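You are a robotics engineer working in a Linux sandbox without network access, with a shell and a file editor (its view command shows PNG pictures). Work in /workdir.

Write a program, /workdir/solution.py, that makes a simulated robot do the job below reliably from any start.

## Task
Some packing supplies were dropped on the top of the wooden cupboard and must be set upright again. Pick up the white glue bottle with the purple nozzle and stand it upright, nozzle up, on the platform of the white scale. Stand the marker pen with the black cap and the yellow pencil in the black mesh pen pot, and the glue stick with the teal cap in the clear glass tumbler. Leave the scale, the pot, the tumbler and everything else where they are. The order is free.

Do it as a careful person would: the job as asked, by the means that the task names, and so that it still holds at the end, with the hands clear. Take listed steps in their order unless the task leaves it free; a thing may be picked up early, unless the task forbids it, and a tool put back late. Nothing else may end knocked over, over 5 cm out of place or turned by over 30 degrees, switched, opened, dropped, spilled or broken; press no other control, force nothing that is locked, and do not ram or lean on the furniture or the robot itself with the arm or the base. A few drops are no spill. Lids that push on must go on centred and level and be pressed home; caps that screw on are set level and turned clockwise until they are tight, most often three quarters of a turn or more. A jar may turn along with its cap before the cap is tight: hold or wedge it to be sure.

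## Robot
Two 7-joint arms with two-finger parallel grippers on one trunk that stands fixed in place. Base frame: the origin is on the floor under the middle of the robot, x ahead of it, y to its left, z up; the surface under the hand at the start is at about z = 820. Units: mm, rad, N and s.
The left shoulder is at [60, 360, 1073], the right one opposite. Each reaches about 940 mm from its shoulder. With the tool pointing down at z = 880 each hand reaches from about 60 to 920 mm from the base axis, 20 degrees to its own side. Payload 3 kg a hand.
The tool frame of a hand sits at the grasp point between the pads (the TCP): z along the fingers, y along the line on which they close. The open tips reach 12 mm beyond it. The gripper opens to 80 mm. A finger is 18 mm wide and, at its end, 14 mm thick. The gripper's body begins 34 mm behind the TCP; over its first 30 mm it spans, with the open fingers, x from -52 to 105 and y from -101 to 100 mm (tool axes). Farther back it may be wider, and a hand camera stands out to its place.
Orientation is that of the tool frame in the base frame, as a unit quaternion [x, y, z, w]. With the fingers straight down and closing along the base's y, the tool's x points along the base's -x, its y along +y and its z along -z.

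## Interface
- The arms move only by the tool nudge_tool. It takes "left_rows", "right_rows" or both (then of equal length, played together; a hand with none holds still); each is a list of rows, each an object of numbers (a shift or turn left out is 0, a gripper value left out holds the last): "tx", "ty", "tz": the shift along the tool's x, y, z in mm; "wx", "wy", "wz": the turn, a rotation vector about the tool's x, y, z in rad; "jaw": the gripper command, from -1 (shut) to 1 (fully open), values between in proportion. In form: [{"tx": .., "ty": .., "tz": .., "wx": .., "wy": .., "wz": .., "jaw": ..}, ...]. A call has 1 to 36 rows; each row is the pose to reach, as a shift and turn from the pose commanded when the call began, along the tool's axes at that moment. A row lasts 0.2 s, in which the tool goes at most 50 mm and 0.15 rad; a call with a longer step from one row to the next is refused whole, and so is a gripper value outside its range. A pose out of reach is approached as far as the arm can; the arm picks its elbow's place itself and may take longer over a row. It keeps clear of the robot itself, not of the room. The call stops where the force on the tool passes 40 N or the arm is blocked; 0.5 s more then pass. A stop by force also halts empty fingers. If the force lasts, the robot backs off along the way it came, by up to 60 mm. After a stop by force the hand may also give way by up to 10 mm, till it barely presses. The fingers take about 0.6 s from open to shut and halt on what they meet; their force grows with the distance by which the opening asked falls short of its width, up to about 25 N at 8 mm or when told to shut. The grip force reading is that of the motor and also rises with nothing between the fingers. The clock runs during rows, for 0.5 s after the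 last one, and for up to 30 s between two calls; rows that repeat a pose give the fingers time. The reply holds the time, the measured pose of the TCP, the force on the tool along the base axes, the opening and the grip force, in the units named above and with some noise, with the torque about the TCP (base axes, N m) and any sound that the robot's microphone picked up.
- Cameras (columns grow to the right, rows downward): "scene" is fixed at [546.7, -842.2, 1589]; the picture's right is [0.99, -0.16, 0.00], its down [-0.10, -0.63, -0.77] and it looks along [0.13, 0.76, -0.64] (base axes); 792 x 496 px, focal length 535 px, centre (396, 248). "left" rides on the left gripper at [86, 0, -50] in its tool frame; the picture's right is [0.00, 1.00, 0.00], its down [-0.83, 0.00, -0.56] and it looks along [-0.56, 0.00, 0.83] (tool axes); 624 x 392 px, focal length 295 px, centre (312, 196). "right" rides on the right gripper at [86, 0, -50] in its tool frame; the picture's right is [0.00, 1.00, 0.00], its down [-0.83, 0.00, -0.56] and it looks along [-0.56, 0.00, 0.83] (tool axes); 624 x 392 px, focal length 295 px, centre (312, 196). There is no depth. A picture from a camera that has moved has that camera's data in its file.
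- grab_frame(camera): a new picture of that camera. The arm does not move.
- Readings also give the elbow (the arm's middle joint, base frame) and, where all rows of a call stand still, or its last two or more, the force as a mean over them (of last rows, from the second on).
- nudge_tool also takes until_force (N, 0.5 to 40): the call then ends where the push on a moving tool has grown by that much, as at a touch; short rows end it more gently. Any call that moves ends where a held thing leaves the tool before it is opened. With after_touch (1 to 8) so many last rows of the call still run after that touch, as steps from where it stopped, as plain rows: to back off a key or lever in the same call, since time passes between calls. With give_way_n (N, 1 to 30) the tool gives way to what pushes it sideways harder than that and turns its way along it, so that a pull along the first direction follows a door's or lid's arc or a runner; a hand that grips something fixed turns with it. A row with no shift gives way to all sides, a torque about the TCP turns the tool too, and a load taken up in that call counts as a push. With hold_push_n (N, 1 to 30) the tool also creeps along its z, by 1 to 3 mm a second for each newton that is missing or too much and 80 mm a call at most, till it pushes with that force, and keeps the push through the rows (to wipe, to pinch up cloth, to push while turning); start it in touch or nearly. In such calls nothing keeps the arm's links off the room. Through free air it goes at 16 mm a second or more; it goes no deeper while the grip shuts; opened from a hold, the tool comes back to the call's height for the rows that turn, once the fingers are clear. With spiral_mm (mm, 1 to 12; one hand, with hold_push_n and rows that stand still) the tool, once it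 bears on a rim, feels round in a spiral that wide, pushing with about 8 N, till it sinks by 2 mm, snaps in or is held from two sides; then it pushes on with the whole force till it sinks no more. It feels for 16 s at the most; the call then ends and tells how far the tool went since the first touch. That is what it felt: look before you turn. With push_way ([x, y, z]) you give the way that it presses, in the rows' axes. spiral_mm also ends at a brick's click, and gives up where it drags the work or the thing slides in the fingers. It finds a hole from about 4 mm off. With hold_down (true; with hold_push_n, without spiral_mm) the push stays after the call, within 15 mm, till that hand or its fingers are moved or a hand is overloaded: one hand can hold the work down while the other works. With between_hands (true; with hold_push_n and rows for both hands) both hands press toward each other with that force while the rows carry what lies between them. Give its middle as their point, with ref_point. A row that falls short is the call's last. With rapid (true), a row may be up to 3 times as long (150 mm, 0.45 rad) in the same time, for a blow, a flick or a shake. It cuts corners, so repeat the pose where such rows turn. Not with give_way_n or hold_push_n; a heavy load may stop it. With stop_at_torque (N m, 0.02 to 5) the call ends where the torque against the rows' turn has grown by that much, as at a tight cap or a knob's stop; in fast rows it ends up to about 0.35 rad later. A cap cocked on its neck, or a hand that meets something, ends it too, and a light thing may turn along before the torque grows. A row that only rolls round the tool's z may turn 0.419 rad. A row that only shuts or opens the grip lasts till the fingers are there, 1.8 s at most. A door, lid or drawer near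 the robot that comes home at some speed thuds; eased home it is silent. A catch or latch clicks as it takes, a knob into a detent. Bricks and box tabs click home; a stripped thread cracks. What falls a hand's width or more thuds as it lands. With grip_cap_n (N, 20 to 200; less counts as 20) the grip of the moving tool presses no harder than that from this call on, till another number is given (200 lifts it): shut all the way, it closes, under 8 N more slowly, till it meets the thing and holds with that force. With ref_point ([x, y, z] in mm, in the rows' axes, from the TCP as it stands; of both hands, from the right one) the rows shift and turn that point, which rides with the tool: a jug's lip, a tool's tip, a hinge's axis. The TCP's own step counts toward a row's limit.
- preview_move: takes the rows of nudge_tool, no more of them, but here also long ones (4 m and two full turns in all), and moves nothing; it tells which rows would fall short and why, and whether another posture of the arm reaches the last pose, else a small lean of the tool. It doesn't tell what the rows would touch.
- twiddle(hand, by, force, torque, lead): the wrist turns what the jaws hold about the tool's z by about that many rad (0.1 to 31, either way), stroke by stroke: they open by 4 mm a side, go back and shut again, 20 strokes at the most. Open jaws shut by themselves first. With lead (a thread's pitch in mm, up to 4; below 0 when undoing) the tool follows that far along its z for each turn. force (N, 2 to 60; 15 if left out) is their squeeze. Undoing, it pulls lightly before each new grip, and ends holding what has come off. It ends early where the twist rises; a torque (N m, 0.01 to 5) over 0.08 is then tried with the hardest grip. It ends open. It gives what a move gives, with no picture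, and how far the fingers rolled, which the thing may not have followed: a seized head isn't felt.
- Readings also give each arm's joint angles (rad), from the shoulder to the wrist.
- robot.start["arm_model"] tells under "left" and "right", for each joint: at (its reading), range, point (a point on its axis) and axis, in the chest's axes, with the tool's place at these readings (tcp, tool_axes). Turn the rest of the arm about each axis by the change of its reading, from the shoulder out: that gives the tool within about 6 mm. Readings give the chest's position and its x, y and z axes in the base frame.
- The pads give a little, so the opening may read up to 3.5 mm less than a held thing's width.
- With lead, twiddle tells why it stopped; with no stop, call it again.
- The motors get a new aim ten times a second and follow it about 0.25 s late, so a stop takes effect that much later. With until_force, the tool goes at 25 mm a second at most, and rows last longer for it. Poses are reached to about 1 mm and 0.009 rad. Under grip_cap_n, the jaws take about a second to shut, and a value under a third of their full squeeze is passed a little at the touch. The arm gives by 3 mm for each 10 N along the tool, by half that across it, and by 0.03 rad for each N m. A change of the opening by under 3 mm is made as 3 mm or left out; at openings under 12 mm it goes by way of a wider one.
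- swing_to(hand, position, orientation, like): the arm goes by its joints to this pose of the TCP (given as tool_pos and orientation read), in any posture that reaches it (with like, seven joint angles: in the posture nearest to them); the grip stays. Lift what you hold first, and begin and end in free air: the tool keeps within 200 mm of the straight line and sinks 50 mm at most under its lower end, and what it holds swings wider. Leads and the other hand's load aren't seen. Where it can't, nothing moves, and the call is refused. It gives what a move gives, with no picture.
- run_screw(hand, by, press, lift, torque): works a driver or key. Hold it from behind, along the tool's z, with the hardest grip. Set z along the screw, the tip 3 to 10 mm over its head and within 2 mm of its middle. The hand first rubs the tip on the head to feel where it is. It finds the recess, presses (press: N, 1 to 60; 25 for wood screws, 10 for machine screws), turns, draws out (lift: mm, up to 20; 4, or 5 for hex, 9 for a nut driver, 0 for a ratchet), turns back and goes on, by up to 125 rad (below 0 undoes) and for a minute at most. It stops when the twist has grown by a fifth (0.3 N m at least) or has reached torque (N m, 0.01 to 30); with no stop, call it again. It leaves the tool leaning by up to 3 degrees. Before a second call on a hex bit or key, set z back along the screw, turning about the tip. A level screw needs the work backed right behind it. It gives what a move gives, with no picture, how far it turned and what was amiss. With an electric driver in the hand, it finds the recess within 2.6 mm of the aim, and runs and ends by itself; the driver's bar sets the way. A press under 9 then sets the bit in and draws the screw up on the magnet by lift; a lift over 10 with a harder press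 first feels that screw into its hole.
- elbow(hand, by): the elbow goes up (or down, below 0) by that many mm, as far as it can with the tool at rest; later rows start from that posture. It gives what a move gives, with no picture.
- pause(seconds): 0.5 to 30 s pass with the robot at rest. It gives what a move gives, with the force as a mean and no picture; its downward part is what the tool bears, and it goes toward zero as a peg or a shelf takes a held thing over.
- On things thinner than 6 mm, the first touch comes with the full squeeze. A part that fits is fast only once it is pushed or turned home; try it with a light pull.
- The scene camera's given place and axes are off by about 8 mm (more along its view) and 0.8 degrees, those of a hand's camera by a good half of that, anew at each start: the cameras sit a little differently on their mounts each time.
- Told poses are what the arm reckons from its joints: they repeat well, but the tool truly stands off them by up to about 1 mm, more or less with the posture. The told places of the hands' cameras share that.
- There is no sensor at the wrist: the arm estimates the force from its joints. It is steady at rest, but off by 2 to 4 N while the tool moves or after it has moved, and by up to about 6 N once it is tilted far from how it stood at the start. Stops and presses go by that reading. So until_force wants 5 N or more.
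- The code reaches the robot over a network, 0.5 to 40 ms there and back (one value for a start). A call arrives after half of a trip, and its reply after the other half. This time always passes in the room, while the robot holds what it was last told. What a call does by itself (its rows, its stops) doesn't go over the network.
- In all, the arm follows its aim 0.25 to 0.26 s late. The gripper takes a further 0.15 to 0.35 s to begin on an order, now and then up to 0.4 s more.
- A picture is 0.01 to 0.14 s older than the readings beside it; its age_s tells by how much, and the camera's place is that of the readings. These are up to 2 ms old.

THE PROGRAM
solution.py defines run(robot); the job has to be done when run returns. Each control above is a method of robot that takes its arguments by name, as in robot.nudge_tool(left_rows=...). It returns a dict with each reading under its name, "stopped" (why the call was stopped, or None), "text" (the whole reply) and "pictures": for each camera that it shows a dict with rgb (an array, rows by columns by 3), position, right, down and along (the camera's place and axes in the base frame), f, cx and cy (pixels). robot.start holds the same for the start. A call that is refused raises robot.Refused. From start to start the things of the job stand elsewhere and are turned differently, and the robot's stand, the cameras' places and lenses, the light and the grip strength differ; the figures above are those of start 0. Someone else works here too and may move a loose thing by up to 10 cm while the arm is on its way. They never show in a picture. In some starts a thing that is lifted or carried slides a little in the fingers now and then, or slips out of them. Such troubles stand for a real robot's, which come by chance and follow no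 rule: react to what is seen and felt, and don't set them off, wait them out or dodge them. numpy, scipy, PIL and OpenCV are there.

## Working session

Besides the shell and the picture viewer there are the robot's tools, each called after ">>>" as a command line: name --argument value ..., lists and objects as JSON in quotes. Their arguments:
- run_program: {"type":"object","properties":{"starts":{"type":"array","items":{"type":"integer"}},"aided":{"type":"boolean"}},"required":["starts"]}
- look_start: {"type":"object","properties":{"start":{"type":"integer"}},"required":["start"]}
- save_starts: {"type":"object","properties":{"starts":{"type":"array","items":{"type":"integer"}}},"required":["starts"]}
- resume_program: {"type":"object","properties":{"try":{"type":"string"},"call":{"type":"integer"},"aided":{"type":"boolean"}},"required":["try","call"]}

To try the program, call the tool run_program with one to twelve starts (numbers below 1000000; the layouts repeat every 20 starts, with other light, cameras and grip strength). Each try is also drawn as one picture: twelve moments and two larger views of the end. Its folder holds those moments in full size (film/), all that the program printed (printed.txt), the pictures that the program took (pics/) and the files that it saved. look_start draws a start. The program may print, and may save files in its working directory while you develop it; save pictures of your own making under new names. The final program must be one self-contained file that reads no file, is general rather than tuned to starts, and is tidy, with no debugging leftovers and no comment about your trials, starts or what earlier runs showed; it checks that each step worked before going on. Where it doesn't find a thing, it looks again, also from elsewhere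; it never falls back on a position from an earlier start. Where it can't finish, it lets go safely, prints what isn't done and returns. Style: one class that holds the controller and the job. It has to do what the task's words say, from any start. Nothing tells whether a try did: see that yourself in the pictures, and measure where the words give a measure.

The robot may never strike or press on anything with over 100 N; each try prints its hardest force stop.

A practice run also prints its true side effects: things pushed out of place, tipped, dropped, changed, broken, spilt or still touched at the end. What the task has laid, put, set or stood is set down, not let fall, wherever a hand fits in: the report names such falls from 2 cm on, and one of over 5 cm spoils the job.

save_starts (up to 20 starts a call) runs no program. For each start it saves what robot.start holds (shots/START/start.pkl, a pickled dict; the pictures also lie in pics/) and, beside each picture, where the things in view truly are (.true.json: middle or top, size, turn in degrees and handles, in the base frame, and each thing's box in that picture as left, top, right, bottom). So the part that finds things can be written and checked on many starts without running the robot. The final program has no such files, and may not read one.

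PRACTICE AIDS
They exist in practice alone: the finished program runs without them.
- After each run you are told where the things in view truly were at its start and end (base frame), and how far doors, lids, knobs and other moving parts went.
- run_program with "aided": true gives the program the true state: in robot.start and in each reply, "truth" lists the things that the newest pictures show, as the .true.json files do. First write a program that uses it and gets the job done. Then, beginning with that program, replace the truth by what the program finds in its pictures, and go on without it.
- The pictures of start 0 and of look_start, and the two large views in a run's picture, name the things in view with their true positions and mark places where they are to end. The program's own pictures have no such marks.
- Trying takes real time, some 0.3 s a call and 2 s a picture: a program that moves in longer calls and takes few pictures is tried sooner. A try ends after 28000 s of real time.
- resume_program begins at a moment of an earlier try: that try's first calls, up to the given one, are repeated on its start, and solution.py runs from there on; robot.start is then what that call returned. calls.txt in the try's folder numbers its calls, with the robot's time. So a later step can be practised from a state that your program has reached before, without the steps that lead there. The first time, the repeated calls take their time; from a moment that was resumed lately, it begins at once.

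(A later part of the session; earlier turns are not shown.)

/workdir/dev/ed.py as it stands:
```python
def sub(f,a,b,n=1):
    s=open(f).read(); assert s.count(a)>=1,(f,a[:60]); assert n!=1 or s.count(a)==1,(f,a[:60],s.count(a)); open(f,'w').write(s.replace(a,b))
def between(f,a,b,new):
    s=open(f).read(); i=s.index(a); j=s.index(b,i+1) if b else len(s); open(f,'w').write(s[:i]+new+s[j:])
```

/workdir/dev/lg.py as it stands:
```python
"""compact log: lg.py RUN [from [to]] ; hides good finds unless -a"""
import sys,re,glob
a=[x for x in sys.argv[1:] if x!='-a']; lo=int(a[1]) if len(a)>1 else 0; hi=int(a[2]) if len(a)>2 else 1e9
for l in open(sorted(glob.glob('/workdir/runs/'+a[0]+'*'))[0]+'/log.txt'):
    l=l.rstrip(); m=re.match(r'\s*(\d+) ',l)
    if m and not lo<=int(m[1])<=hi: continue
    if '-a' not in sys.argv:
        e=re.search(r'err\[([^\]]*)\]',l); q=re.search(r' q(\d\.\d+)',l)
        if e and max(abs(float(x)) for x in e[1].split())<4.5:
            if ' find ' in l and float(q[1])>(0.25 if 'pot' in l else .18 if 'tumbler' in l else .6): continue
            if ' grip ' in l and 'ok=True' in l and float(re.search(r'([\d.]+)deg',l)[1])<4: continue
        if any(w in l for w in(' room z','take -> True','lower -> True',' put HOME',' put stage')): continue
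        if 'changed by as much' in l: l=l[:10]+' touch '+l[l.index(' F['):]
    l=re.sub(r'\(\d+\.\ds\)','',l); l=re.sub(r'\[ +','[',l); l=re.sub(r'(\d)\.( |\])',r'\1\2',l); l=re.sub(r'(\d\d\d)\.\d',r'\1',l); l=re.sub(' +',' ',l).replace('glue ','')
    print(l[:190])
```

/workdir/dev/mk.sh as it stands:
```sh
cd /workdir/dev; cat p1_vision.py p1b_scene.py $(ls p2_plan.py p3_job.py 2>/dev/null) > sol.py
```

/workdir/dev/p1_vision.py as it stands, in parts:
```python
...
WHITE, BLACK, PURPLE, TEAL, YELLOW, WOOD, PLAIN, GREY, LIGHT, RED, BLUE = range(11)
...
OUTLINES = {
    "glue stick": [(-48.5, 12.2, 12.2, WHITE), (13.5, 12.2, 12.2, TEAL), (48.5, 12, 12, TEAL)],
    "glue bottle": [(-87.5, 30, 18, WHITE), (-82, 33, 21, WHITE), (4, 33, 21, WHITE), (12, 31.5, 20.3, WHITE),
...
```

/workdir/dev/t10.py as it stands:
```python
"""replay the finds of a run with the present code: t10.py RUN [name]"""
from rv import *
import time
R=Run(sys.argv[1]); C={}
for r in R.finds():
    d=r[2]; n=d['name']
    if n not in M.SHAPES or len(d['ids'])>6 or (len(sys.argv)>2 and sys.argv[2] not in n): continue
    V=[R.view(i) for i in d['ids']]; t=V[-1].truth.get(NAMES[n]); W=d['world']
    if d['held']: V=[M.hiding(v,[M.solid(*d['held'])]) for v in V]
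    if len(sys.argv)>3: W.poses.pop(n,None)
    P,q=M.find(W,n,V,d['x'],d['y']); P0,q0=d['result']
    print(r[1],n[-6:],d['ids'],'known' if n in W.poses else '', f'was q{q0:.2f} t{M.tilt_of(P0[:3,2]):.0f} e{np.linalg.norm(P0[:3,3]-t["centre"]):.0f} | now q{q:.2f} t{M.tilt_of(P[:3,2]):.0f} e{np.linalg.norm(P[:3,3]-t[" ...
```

```bash
cd /workdir/dev; ls; cat t3.py; cat lib.py
```

```text
__pycache__
cache_0.pkl
cache_1.pkl
cache_10.pkl
cache_11.pkl
cache_12.pkl
cache_13.pkl
cache_14.pkl
cache_15.pkl
cache_16.pkl
cache_17.pkl
cache_18.pkl
cache_19.pkl
cache_2.pkl
cache_3.pkl
cache_4.pkl
cache_5.pkl
cache_6.pkl
cache_7.pkl
cache_8.pkl
cache_9.pkl
cal.py
col.py
common.py
data.py
debug.py
ed.py
lg.py
lib.py
m2.py
meas.py
mk.sh
p1_vision.py
p1b_scene.py
p2_plan.py
p3_job.py
rv.py
sol.py
t1.py
t10.py
t11.py
t12.py
t2.py
t3.py
t4.py
t5.py
t6.py
t7.py
t8.py
t9.py
vis.py
world_0.pkl
world_1.pkl
world_10.pkl
world_11.pkl
world_12.pkl
world_13.pkl
world_14.pkl
world_15.pkl
world_16.pkl
world_17.pkl
world_18.pkl
world_19.pkl
world_2.pkl
world_3.pkl
world_4.pkl
world_5.pkl
world_6.pkl
world_7.pkl
world_8.pkl
world_9.pkl
import sys,time,sol as M,lib,common,os
from data import *
from scipy import ndimage
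np.set_printoptions(precision=1,suppress=True,linewidth=220)
def world(s):
    f=f'/workdir/dev/world_{s}.pkl'
    if not os.path.exists(f):
        V,T,z,m=views(s,M); x,y=M.find_top(V,z); W=M.Record(z=z,x=x,y=y,poses={},other=None)
        p,sc=M.find_scale(V,z,x,y); W.poses['scale']=p; known=[]
        for n,sh in M.SHAPES.items():
            c,a=true_pose(T[NAMES[n]]); P=M.frame(c,a,np.cross([0,1e-3,1],a))
            if n!='pencil': P=M.resting(sh,P,z)
            else: P[2,3]=z+3.8
            W.poses[n]=P; known.append(M.moved(P,sh.points.reshape(-1,3)))
        for n,c in M.CUPS.items():
            W.poses[n]=M.frame(np.r_[T[n]['centre'][:2],z],M.UP,[1,0,0])
            ring=M.heading(np.arange(0,360,15))*41+np.r_[T[n]['centre'][:2],z]; known.append(np.r_[ring,ring+[0,0,98]])
        known.append(M.moved(p,np.stack(M.combinations([-111,111],[-86,86],[0,19]),-1)))
        for v in V: v.known=M.outline_mask(v,known,3).astype(np.uint8)
        H=M.carve(V,W); o=np.array(T['kitchen scale']['centre'])-[696,250,829]
        g=M.level_grid(z,M.CELL); H[(g[...,0]<720+o[0])&(g[...,1]>300+o[1])]=False   # stand-in for the side view
        W.clutter=(ndimage.distance_transform_edt(~H)*M.CELL).astype(np.float32); pickle.dump(W,open(f,'wb'))
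    W=pickle.load(open(f,'rb')); st=common.load(s)
    W.caution=4.
    W.arms={h:M.make_arm(st['arm_model'][h],np.array(st['chest position']),np.eye(4)) for h in M.HANDS}
    W.postures={h:np.array(st[h+'_joint angles']) for h in M.HANDS}
    return W
def d(o):
    g=o.grasp; return f"s{g.pose[2,3]:.0f} phi{M.tilt_of(-g.pose[:3,2]):.0f} w{g.width:.0f}/{o.opening:.0f} g{g.cost:.1f}"
def e(o): return f"[t{M.tilt_of(-o.tool[:3,2]):.0f} cam{'v' if o.tool[2,0]<-.05 else '^'} c{o.cost:.1f}]"
if __name__=='__main__':
  for s in map(int,sys.argv[1:]):
    W=world(s)
    for n in (['glue bottle','glue stick'] if s in(10,11,12) else ['glue stick','glue bottle'])+['marker','pencil']:
        line=f'{s:2d} {n[-6:]:6}'; t=time.time()
        for k in range(3):
            p=M.plan_move(W,n)
            if p is None: line+=' NONE'; break
            take,home,put=p.take,p.home,p.put; line+=f" | {take.hand[0]} {d(take)} {e(take)}->{e(put)}"+('' if home else f' @{put.thing[:2,3].astype(int)} z{put.thing[2,2]:.0f}')
            W.poses[n]=put.thing
            if home: break
        print(line,f'{time.time()-t:.0f}s',flush=True)
import numpy as np, pickle, math
from scipy.spatial.transform import Rotation as Rot
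def unit(v):
    v=np.asarray(v,float); return v/np.linalg.norm(v,axis=-1,keepdims=True)
def rv(v): return Rot.from_rotvec(v).as_matrix()
DOWN=np.diag([-1.,1,-1])
def orient(yaw=0,tilt=0,tdir=0):
    """tool down, spun by yaw about base z, then leaned so the fingers point toward azimuth tdir (deg)"""
    y,t,d=np.radians([yaw,tilt,tdir])
    return rv(t*np.array([np.sin(d),-np.cos(d),0]))@rv([0,0,y])@DOWN
def frame(z,x):
    z=unit(z); x=np.asarray(x,float); x=unit(x-z*(x@z)); return np.stack([x,np.cross(z,x),z],1)
class Kin:
    def __init__(s,m,chest):
        s.at=np.array(m['at']); s.lo,s.hi=np.array(m['range']).T
        s.pt=np.array(m['point'])+chest; s.ax=unit(m['axis']); s.tcp=np.array(m['tcp'])+chest
        s.R=Rot.from_matrix(np.array(m['tool_axes']).T).as_matrix()
        s.K=np.array([np.cross(np.eye(3),a) for a in s.ax]); s.K2=s.K@s.K
    def fk(s,q):
        q=np.atleast_2d(q); n=len(q); d=q-s.at
        R=np.tile(np.eye(3),(n,1,1)); t=np.zeros((n,3)); P=np.empty((n,7,3)); A=np.empty((n,7,3))
        for j in range(7):
            P[:,j]=R@s.pt[j]+t; A[:,j]=R@s.ax[j]
            R=R@(np.eye(3)+np.sin(d[:,j])[:,None,None]*s.K[j]+(1-np.cos(d[:,j]))[:,None,None]*s.K2[j])
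            t=P[:,j]-R@s.pt[j]
        return R@s.tcp+t,R@s.R,P,A
class Bot:
    def __init__(s,robot):
        s.r=robot; s.st=dict(robot.start); s.log=[]
        s.kin={h:Kin(robot.start['arm_model'][h],np.array(robot.start['chest position'])) for h in('left','right')}
    def pose(s,h): return np.array(s.st[h+'_tool_pos']),Rot.from_quat(s.st[h+'_orientation']).as_matrix()
    def q(s,h): return np.array(s.st[h+'_joint angles'])
    def call(s,name,**k):
        r=getattr(s.r,name)(**k); s.st.update({a:b for a,b in r.items() if a!='pictures'})
        if r.get('stopped'): print('STOP',r['stopped'])
        for l in r['text'].split('\n'):
            if 'short' in l or 'sound' in l or 'heard' in l: print(l)
        return r
    def rows(s,h,p,R,via=None,step=45,astep=.14,n=None):
        p0,R0=s.pose(h); d=R0.T@(np.asarray(p,float)-p0)
        Rs=[np.eye(3)]+([R0.T@via] if via is not None else [])+[R0.T@R]
        ws=[Rot.from_matrix(a.T@b).as_rotvec() for a,b in zip(Rs,Rs[1:])]; L=[np.linalg.norm(w)+1e-9 for w in ws]
        need=max(1,math.ceil(np.linalg.norm(d)/step),math.ceil(sum(L)/astep))
        if n is None: return need
        out=[]
        for i in range(1,n+1):
            a=sum(L)*i/n; k=0
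            if a>L[0]+1e-9: a-=L[0]; k=1
            w=Rot.from_matrix(Rs[k]@rv(ws[k]*a/L[k])).as_rotvec()
            out.append(dict(zip(('tx','ty','tz','wx','wy','wz'),map(float,[*(d*i/n),*w]))))
        return out
    def move(s,jaw=None,opts={},**T):
        n=max(s.rows(h,*t) for h,t in T.items())
        k={h+'_rows':s.rows(h,*t,n=n) for h,t in T.items()}
        if jaw is not None:
            for v in k.values():
                for r in v: r['jaw']=jaw
        return s.call('nudge_tool',**k,**opts)
    def snap(s,c,**extra):
        r=s.r.grab_frame(camera=c); p=r['pictures'][c]
        p=dict(p,cam=c,st={k:v for k,v in s.st.items() if k not in('pictures','text','truth','arm_model')},truth=r.get('truth'),**extra); s.log.append(p); return p
    def save(s,name='log.pkl'): pickle.dump(s.log,open(name,'wb'))
def proj(p,X):
    d=np.asarray(X,float)-p['position']; z=d@p['along']
    return np.stack([p['cx']+p['f']*(d@p['right'])/z,p['cy']+p['f']*(d@p['down'])/z],-1)
def logR(R):
    return Rot.from_matrix(R).as_rotvec()
def ik(k,p,R,q0,its=60,rest=None):
    p=np.atleast_2d(p); R=np.asarray(R).reshape(-1,3,3); q=np.broadcast_to(q0,(len(p),7)).copy()
    for i in range(its):
        t,Q,P,A=k.fk(q)
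        e=np.concatenate([(p-t)/300,logR(R@Q.transpose(0,2,1))],1)
        J=np.concatenate([np.cross(A,t[:,None]-P)/300,A],2).transpose(0,2,1)
        n=np.linalg.norm(e,axis=1,keepdims=True); e=e*np.minimum(1,.3/(n+1e-9))
        G=J@J.transpose(0,2,1)+1e-3*np.eye(6)
        dq=(J.transpose(0,2,1)@np.linalg.solve(G,e[...,None]))[...,0]
        q=np.clip(q+dq,k.lo+.05,k.hi-.05)
    return q,n[:,0]
def swing(b,h,p,R,q=None):
    if q is None:
        q,e=ik(b.kin[h],p,R,b.q(h)); q=q[0]
    t=b.st['t']; q0=b.q(h)
    r=b.call('swing_to',hand=h,position=[float(x) for x in p],orientation=[float(x) for x in Rot.from_matrix(R).as_quat()],like=[float(x) for x in q])
def sheet(ims,name,cols=3,scale=1.0,labels=None):
    import cv2
    ims=[cv2.resize(np.ascontiguousarray(i if i.ndim==3 else np.dstack([i]*3)).astype(np.uint8),None,fx=scale,fy=scale,interpolation=cv2.INTER_AREA if scale<1 else cv2.INTER_CUBIC) for i in ims]
    H=max(i.shape[0] for i in ims);W=max(i.shape[1] for i in ims); rows=-(-len(ims)//cols)
    o=np.zeros((rows*H,cols*W,3),np.uint8)
    for k,i in enumerate(ims):
        cv2.putText(i,str(labels[k] if labels else k),(3,16),0,.55,(255,255,0),2)
        o[k//cols*H:k//cols*H+i.shape[0],k%cols*W:k%cols*W+i.shape[1]]=i
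    cv2.imwrite('/workdir/view/'+name+'.png',o[...,::-1])
```

```bash
cd /workdir/dev; for r in 010_start10 010_start1 010_start16 010_start8; do python t10.py $r stick; done > /tmp/before.txt 2>&1 &
cd /workdir/dev; sleep 3; python - <<'E'
from ed import *
sub('p1_vision.py','''    "glue stick": [(-48.5, 12.2, 12.2, WHITE), (13.5, 12.2, 12.2, TEAL), (48.5, 12, 12, TEAL)],''','''    "glue stick": [(-48.5, 12.2, 12.2, WHITE), (-31.4, 12.2, 12.2, TEAL), (-28.4, 12.2, 12.2, WHITE),
                   (13, 12.2, 12.2, TEAL), (48.5, 12, 12, TEAL)],''')
E
wait; sh mk.sh;  for r in 010_start10 010_start1 010_start16 010_start8; do python t10.py $r stick; done > /tmp/after.txt 2>&1; paste <(cut -c1-100 /tmp/before.txt) <(sed 's/.*| now//' /tmp/after.txt)
```

```text
135  stick [38] known was q1.06 t0 e3 | now q1.07 t0 e2 true t0 deep0	 q0.96 t0 e1 true t0 deep0
139  stick [39] known was q0.98 t0 e1 | now q1.01 t0 e1 true t0 deep0	 q0.98 t0 e1 true t0 deep0
175  stick [49, 50] known was q0.85 t90 e1 | now q0.84 t90 e1 true t90 deep1	 q0.76 t90 e1 true t90 deep1
180  stick [51] known was q0.99 t90 e1 | now q0.99 t90 e1 true t90 deep0	 q0.98 t90 e1 true t90 deep0
184  stick [52] known was q0.94 t90 e1 | now q0.94 t90 e1 true t90 deep0	 q0.91 t90 e1 true t90 deep0
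206  stick [58, 59] known was q1.04 t90 e2 | now q1.00 t90 e2 true t90 deep1	 q0.96 t90 e1 true t90 deep1
211  stick [60] known was q1.06 t90 e1 | now q1.06 t90 e1 true t90 deep0	 q1.07 t90 e1 true t90 deep0
215  stick [61] known was q1.03 t90 e1 | now q1.04 t90 e1 true t90 deep0	 q1.07 t90 e1 true t90 deep0
238  stick [67, 68] known was q0.97 t0 e1 | now q0.97 t0 e1 true t0 deep1	 q0.90 t0 e1 true t0 deep1
393  stick [108, 109] known was q1.00 t0 e1 | now q1.01 t0 e1 true t0 deep1	 q0.91 t0 e1 true t0 deep1
46  stick [17] known was q0.71 t0 e2 | now q0.89 t0 e2 true t0 deep0	 q0.89 t0 e2 true t0 deep0
50  stick [18] known was q1.07 t0 e2 | now q1.07 t0 e2 true t0 deep0	 q1.05 t0 e2 true t0 deep0
72  stick [24, 25] known was q0.82 t0 e2 | now q0.86 t0 e2 true t0 deep1	 q0.80 t0 e2 true t0 deep1
77  stick [26] known was q0.96 t0 e4 | now q1.00 t0 e3 true t0 deep0	 q0.88 t0 e3 true t0 deep0
81  stick [27] known was q0.93 t0 e5 | now q0.98 t0 e4 true t0 deep0	 q0.95 t0 e2 true t0 deep0
103  stick [33, 34] known was q0.98 t0 e3 | now q0.99 t0 e3 true t0 deep1	 q0.84 t0 e3 true t0 deep1
279  stick [80, 81] known was q0.99 t0 e2 | now q0.99 t0 e2 true t0 deep1	 q0.88 t0 e2 true t0 deep1
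58  stick [21] known was q0.74 t0 e7 | now q0.74 t0 e6 true t0 deep0	 q0.67 t0 e5 true t0 deep0
62  stick [22] known was q0.49 t0 e8 | now q0.63 t0 e6 true t0 deep0	 q0.56 t0 e6 true t0 deep0
68  stick [23, 24] known was q0.81 t0 e3 | now q0.81 t0 e3 true t0 deep1	 q0.74 t0 e2 true t0 deep1
316  stick [84, 85, 86] known was q1.00 t0 e3 | now q1.00 t0 e3 true t0 deep1	 q0.87 t0 e3 true t0 deep1
334  stick [91] known was q0.73 t0 e8 | now q0.74 t0 e6 true t0 deep0	 q0.65 t0 e5 true t0 deep0
338  stick [92] known was q0.69 t1 e6 | now q0.59 t0 e6 true t0 deep0	 q0.54 t0 e5 true t0 deep0
361  stick [98, 99] known was q0.93 t0 e2 | now q0.95 t0 e2 true t0 deep1	 q0.85 t0 e2 true t0 deep1
366  stick [100] known was q1.02 t0 e2 | now q1.02 t0 e2 true t0 deep0	 q0.95 t0 e2 true t0 deep0
370  stick [101] known was q1.06 t0 e2 | now q1.06 t0 e2 true t0 deep0	 q0.93 t0 e2 true t0 deep0
393  stick [107, 108] known was q0.96 t0 e1 | now q0.97 t0 e1 true t0 deep1	 q0.90 t0 e1 true t0 deep1
401  stick [109, 110] known was q0.91 t0 e2 | now q0.93 t0 e1 true t0 deep1	 q0.82 t0 e1 true t0 deep1
46  stick [17] known was q0.99 t0 e1 | now q1.02 t0 e1 true t0 deep0	 q1.00 t0 e1 true t0 deep0
50  stick [18] known was q0.71 t0 e1 | now q0.89 t0 e1 true t0 deep0	 q0.89 t0 e1 true t0 deep0
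72  stick [24, 25] known was q0.81 t0 e1 | now q0.85 t0 e1 true t0 deep1	 q0.78 t0 e1 true t0 deep1
345  stick [95, 96] known was q0.87 t0 e2 | now q0.90 t0 e2 true t0 deep1	 q0.81 t0 e2 true t0 deep1
476  stick [131, 132] known was q0.92 t0 e1 | now q0.93 t0 e1 true t0 deep1	 q0.85 t0 e1 true t0 deep1
```

```bash
cd /workdir/runs; grep -h "BACK OFF" 0{07,08,09,10}*/log.txt | cut -c1-220; grep -l "refused" 0{07,08,09,10}*/printed.txt; grep -h "refused" 0{07,08,09,10}*/printed.txt | cut -c1-400; grep -c . 010_start8/calls.txt; grep -i -B3 -A1 "refus" 010_start*/calls.txt | cut -c1-400 | head -30
```

```text
 54  102s BACK OFF RuntimeError: the glue stick slipped out of the fingers
 71  124s BACK OFF RuntimeError: the glue stick is not to be seen
 99  170s BACK OFF RuntimeError: the glue stick slipped out of the fingers
116  192s BACK OFF RuntimeError: the glue stick is not to be seen
213  340s BACK OFF RuntimeError: the glue bottle slipped out of the fingers
193  323s BACK OFF RuntimeError: the marker slipped out of the fingers
222  374s BACK OFF RuntimeError: the marker slipped out of the fingers
334  557s BACK OFF RuntimeError: the pencil slipped out of the fingers
 85  158s BACK OFF RuntimeError: there is no way to set the marker down
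104  199s BACK OFF RuntimeError: the marker slipped out of the fingers
123  231s BACK OFF RuntimeError: there is no way to set the marker down
144  275s BACK OFF RuntimeError: there is no way to set the marker down
165  319s BACK OFF RuntimeError: there is no way to set the marker down
186  363s BACK OFF RuntimeError: there is no way to set the marker down
205  394s BACK OFF RuntimeError: there is no way to set the marker down
223  422s BACK OFF RuntimeError: there is no way to set the marker down
116  212s BACK OFF RuntimeError: the glue bottle slipped out of the fingers
 57  114s BACK OFF RuntimeError: swing_to was refused: it found no way there; nothing moved
 88  170s BACK OFF RuntimeError: there is no way to set the glue bottle down
376  671s BACK OFF RuntimeError: there is no way to set the pencil down
130  240s BACK OFF RuntimeError: the glue bottle slipped out of the fingers
150  275s BACK OFF RuntimeError: the glue bottle slipped out of the fingers
253  455s BACK OFF RuntimeError: the marker slipped out of the fingers
294  529s BACK OFF RuntimeError: the right hand did not get there: out of reach
207  384s BACK OFF LookupError: the scale is not to be seen
258  465s BACK OFF RuntimeError: there is no way to set the marker down
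293  536s BACK OFF RuntimeError: the marker slipped out of the fingers
438  776s BACK OFF LookupError: the scale is not to be seen
010_start10/printed.txt
Trouble with the glue bottle: swing_to was refused: it found no way there; nothing moved.
523
```

```bash
cd /workdir/runs; sed -n 52,62p 010_start10/calls.txt | cut -c1-400; cd ../dev; python lg.py 010_start10 40 125 -a | cut -c1-170
```

```text
52 105.1 s nudge_tool
53 106.7 s nudge_tool
54 113.0 s nudge_tool
55 114.0 s pause
56 114.0 s grab_frame
57 117.9 s swing_to
58 121.2 s swing_to
59 122.1 s swing_to
60 125.5 s swing_to
61 126.5 s pause
62 126.5 s grab_frame
 41 55s room z820 [536 994] [-548 942] (21s)
 41 55s find pen pot v17 q0.51 [752 -173 820] t0 err[0.2 0 ] tt0 
 41 55s find tumbler v17 q0.61 [718 -314 820] t0 err[0.5 0.8] tt0 
 41 55s find scale v17 q0.90 [696 299 820] t0 err[0 -0.5] tt0 
 41 55s find stick v17 q0.85 [630 691 869] t0 err[-0 -0.2 1.2] tt0 
 41 55s find bottle v17 q0.68 [721 -379 905] t30 err[-0.7 0 0.3] tt29 
 41 55s find marker v17 q0.83 [631 555 829] t90 err[-0.9 1.7 0.3] tt0 
 41 55s find pencil v17 q0.82 [717 40.7 824] t90 err[0.9 0.7 0.5] tt1 
 41 55s PLAN bottle c4: r s54 phi57 w28/54 g4.0 [t27 cam^ c5.2] @[721 -379 905] -> HOME r s54 phi57 w28/54 g4.0 [t57 cam^ c11.0] @[714 299 926] 
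 46 95s find bottle v[17] q0.79 [721 -378 908] t30 err[-0.1 0.2 3.1] tt29 
 50 102s find bottle v[18] q0.80 [721 -377 908] t30 err[-0.1 1.6 3.3] tt29 
 54 107s INHAND [-45 -0.3 35.6] w29.2 g22.7 z1040
 56 114s grip v[19] ok=True q0.49 moved[0 0 0] 0.0deg tilt30 err[0.2 1 3.9] tt29 w29.2 
 56 114s take -> True w29.2 F[-0.1, 0.1, -4.7]
 56 114s put HOME r s54 phi57 w28/54 g0.0 [t57 cam^ c4.5] @[714 299 926] 
 57 114s BACK OFF RuntimeError: swing_to was refused: it found no way there; nothing moved
 57 114s put stage r s54 phi57 w28/54 g0.0 [t33 camv c7.9] @[606 -300 841] 
 57 114s route right 3 
 59 118s INHAND [-14.9 0.1 57 ] w29.2 g23.0 z967
 60 121s INHAND [-23.2 1 54.8] w29.2 g22.8 z884
 64 126s grip v[20, 21] ok=True q0.62 moved[-1.5 -8.3 -26.9] 33.5deg tilt57 err[-0.5 -3.7 0.6] tt56 w29.0 
 65 126s INHAND [-26.2 1 52.8] w29.0 g23.5 z881
 66 128s TRUE craft bottle moved [-3 -6 -40] to [602, -310, 841] tilt 90
 74 141s find bottle v[22, 23] q0.90 [602 -309 841] t90 err[0.1 0.2 0.7] tt90 
 74 141s PLAN bottle c4: r s54 phi65 w28/54 g4.0 [t25 camv c7.0] @[602 -309 841] -> HOME r s54 phi65 w28/54 g4.0 [t65 cam^ c14.5] @[714 299 926] 
 78 151s find bottle v[24] q0.80 [602 -311 841] t90 err[0.2 -1.5 0.7] tt90 
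 82 158s find bottle v[25] q0.66 [601 -313 841] t90 err[-0.3 -3.6 0.7] tt90 
 86 163s INHAND [-16 0.6 56.5] w29.2 g22.7 z937
 88 170s grip v[26] ok=True q0.63 moved[0.6 -17.6 -39.3] 52.3deg tilt38 err[0.3 -1.8 0.5] tt37 w29.2 
 88 170s take -> True w29.2 F[1.1, 0.4, -2.1]
 88 170s BACK OFF RuntimeError: there is no way to set the bottle down
 90 178s stop[nudge_tool] hand): the force on the tool changed by as much as was asked; the commanded pose now lies on the row's line, as far along as the tool got F[0.0,
 91 178s TRUE craft bottle moved [1 -28 -60] to [603, -356, 841] tilt 90
 98 188s find bottle v[27, 28] q0.90 [603 -356 841] t90 err[0.3 -0.1 0.7] tt90 
 98 188s PLAN bottle c4: r s0 phi65 w65/80 g4.2 [t27 camv c7.9] @[603 -356 841] -> HOME r s0 phi65 w65/80 g4.2 [t65 cam^ c18.7] @[714 299 926] 
102 200s find bottle v[29] q0.92 [603 -355 841] t90 err[0.6 0.1 0.7] tt90 
106 206s find bottle v[30] q0.77 [603 -357 841] t90 err[0.2 -1 0.7] tt90 
110 211s INHAND [1.2 0.4 6.3] w63.2 g22.9 z976
112 219s grip v[31] ok=True q0.39 moved[-0 -0 0] 0.0deg tilt90 err[0.3 -1.3 0.8] tt90 w63.2 
112 219s take -> True w63.2 F[-0.4, 0.8, -1.0]
112 219s put HOME r s-0 phi65 w65/80 g0.0 [t65 cam^ c8.6] @[714 299 926] 
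118 227s grip v[32, 33] ok=True q0.50 moved[0.8 0.5 -2.7] 0.6deg tilt1 err[-0.1 0.1 1.3] tt0 w63.1 
118 227s find scale v[32, 33] q0.69 [693 304 820] t0 err[-2.5 4.5] tt0 
118 227s put HOME r s3 phi65 w65/80 g0.0 [t65 cam^ c8.3] @[711 304 926] 
121 235s stop[nudge_tool] hand): the force on the tool changed by as much as was asked; the commanded pose now lies on the row's line, as far along as the tool got F[1.4,
124 236s grip v[34, 35] ok=False q0.49 moved[0 0 0] 0.0deg tilt0 err[-0.1 0.7 0.7] tt0 w63.1 
124 236s find scale v[34, 35] q0.66 [694 304 820] t0 err[-2 4.5] tt0 
124 236s lower -> True dz0.5
```

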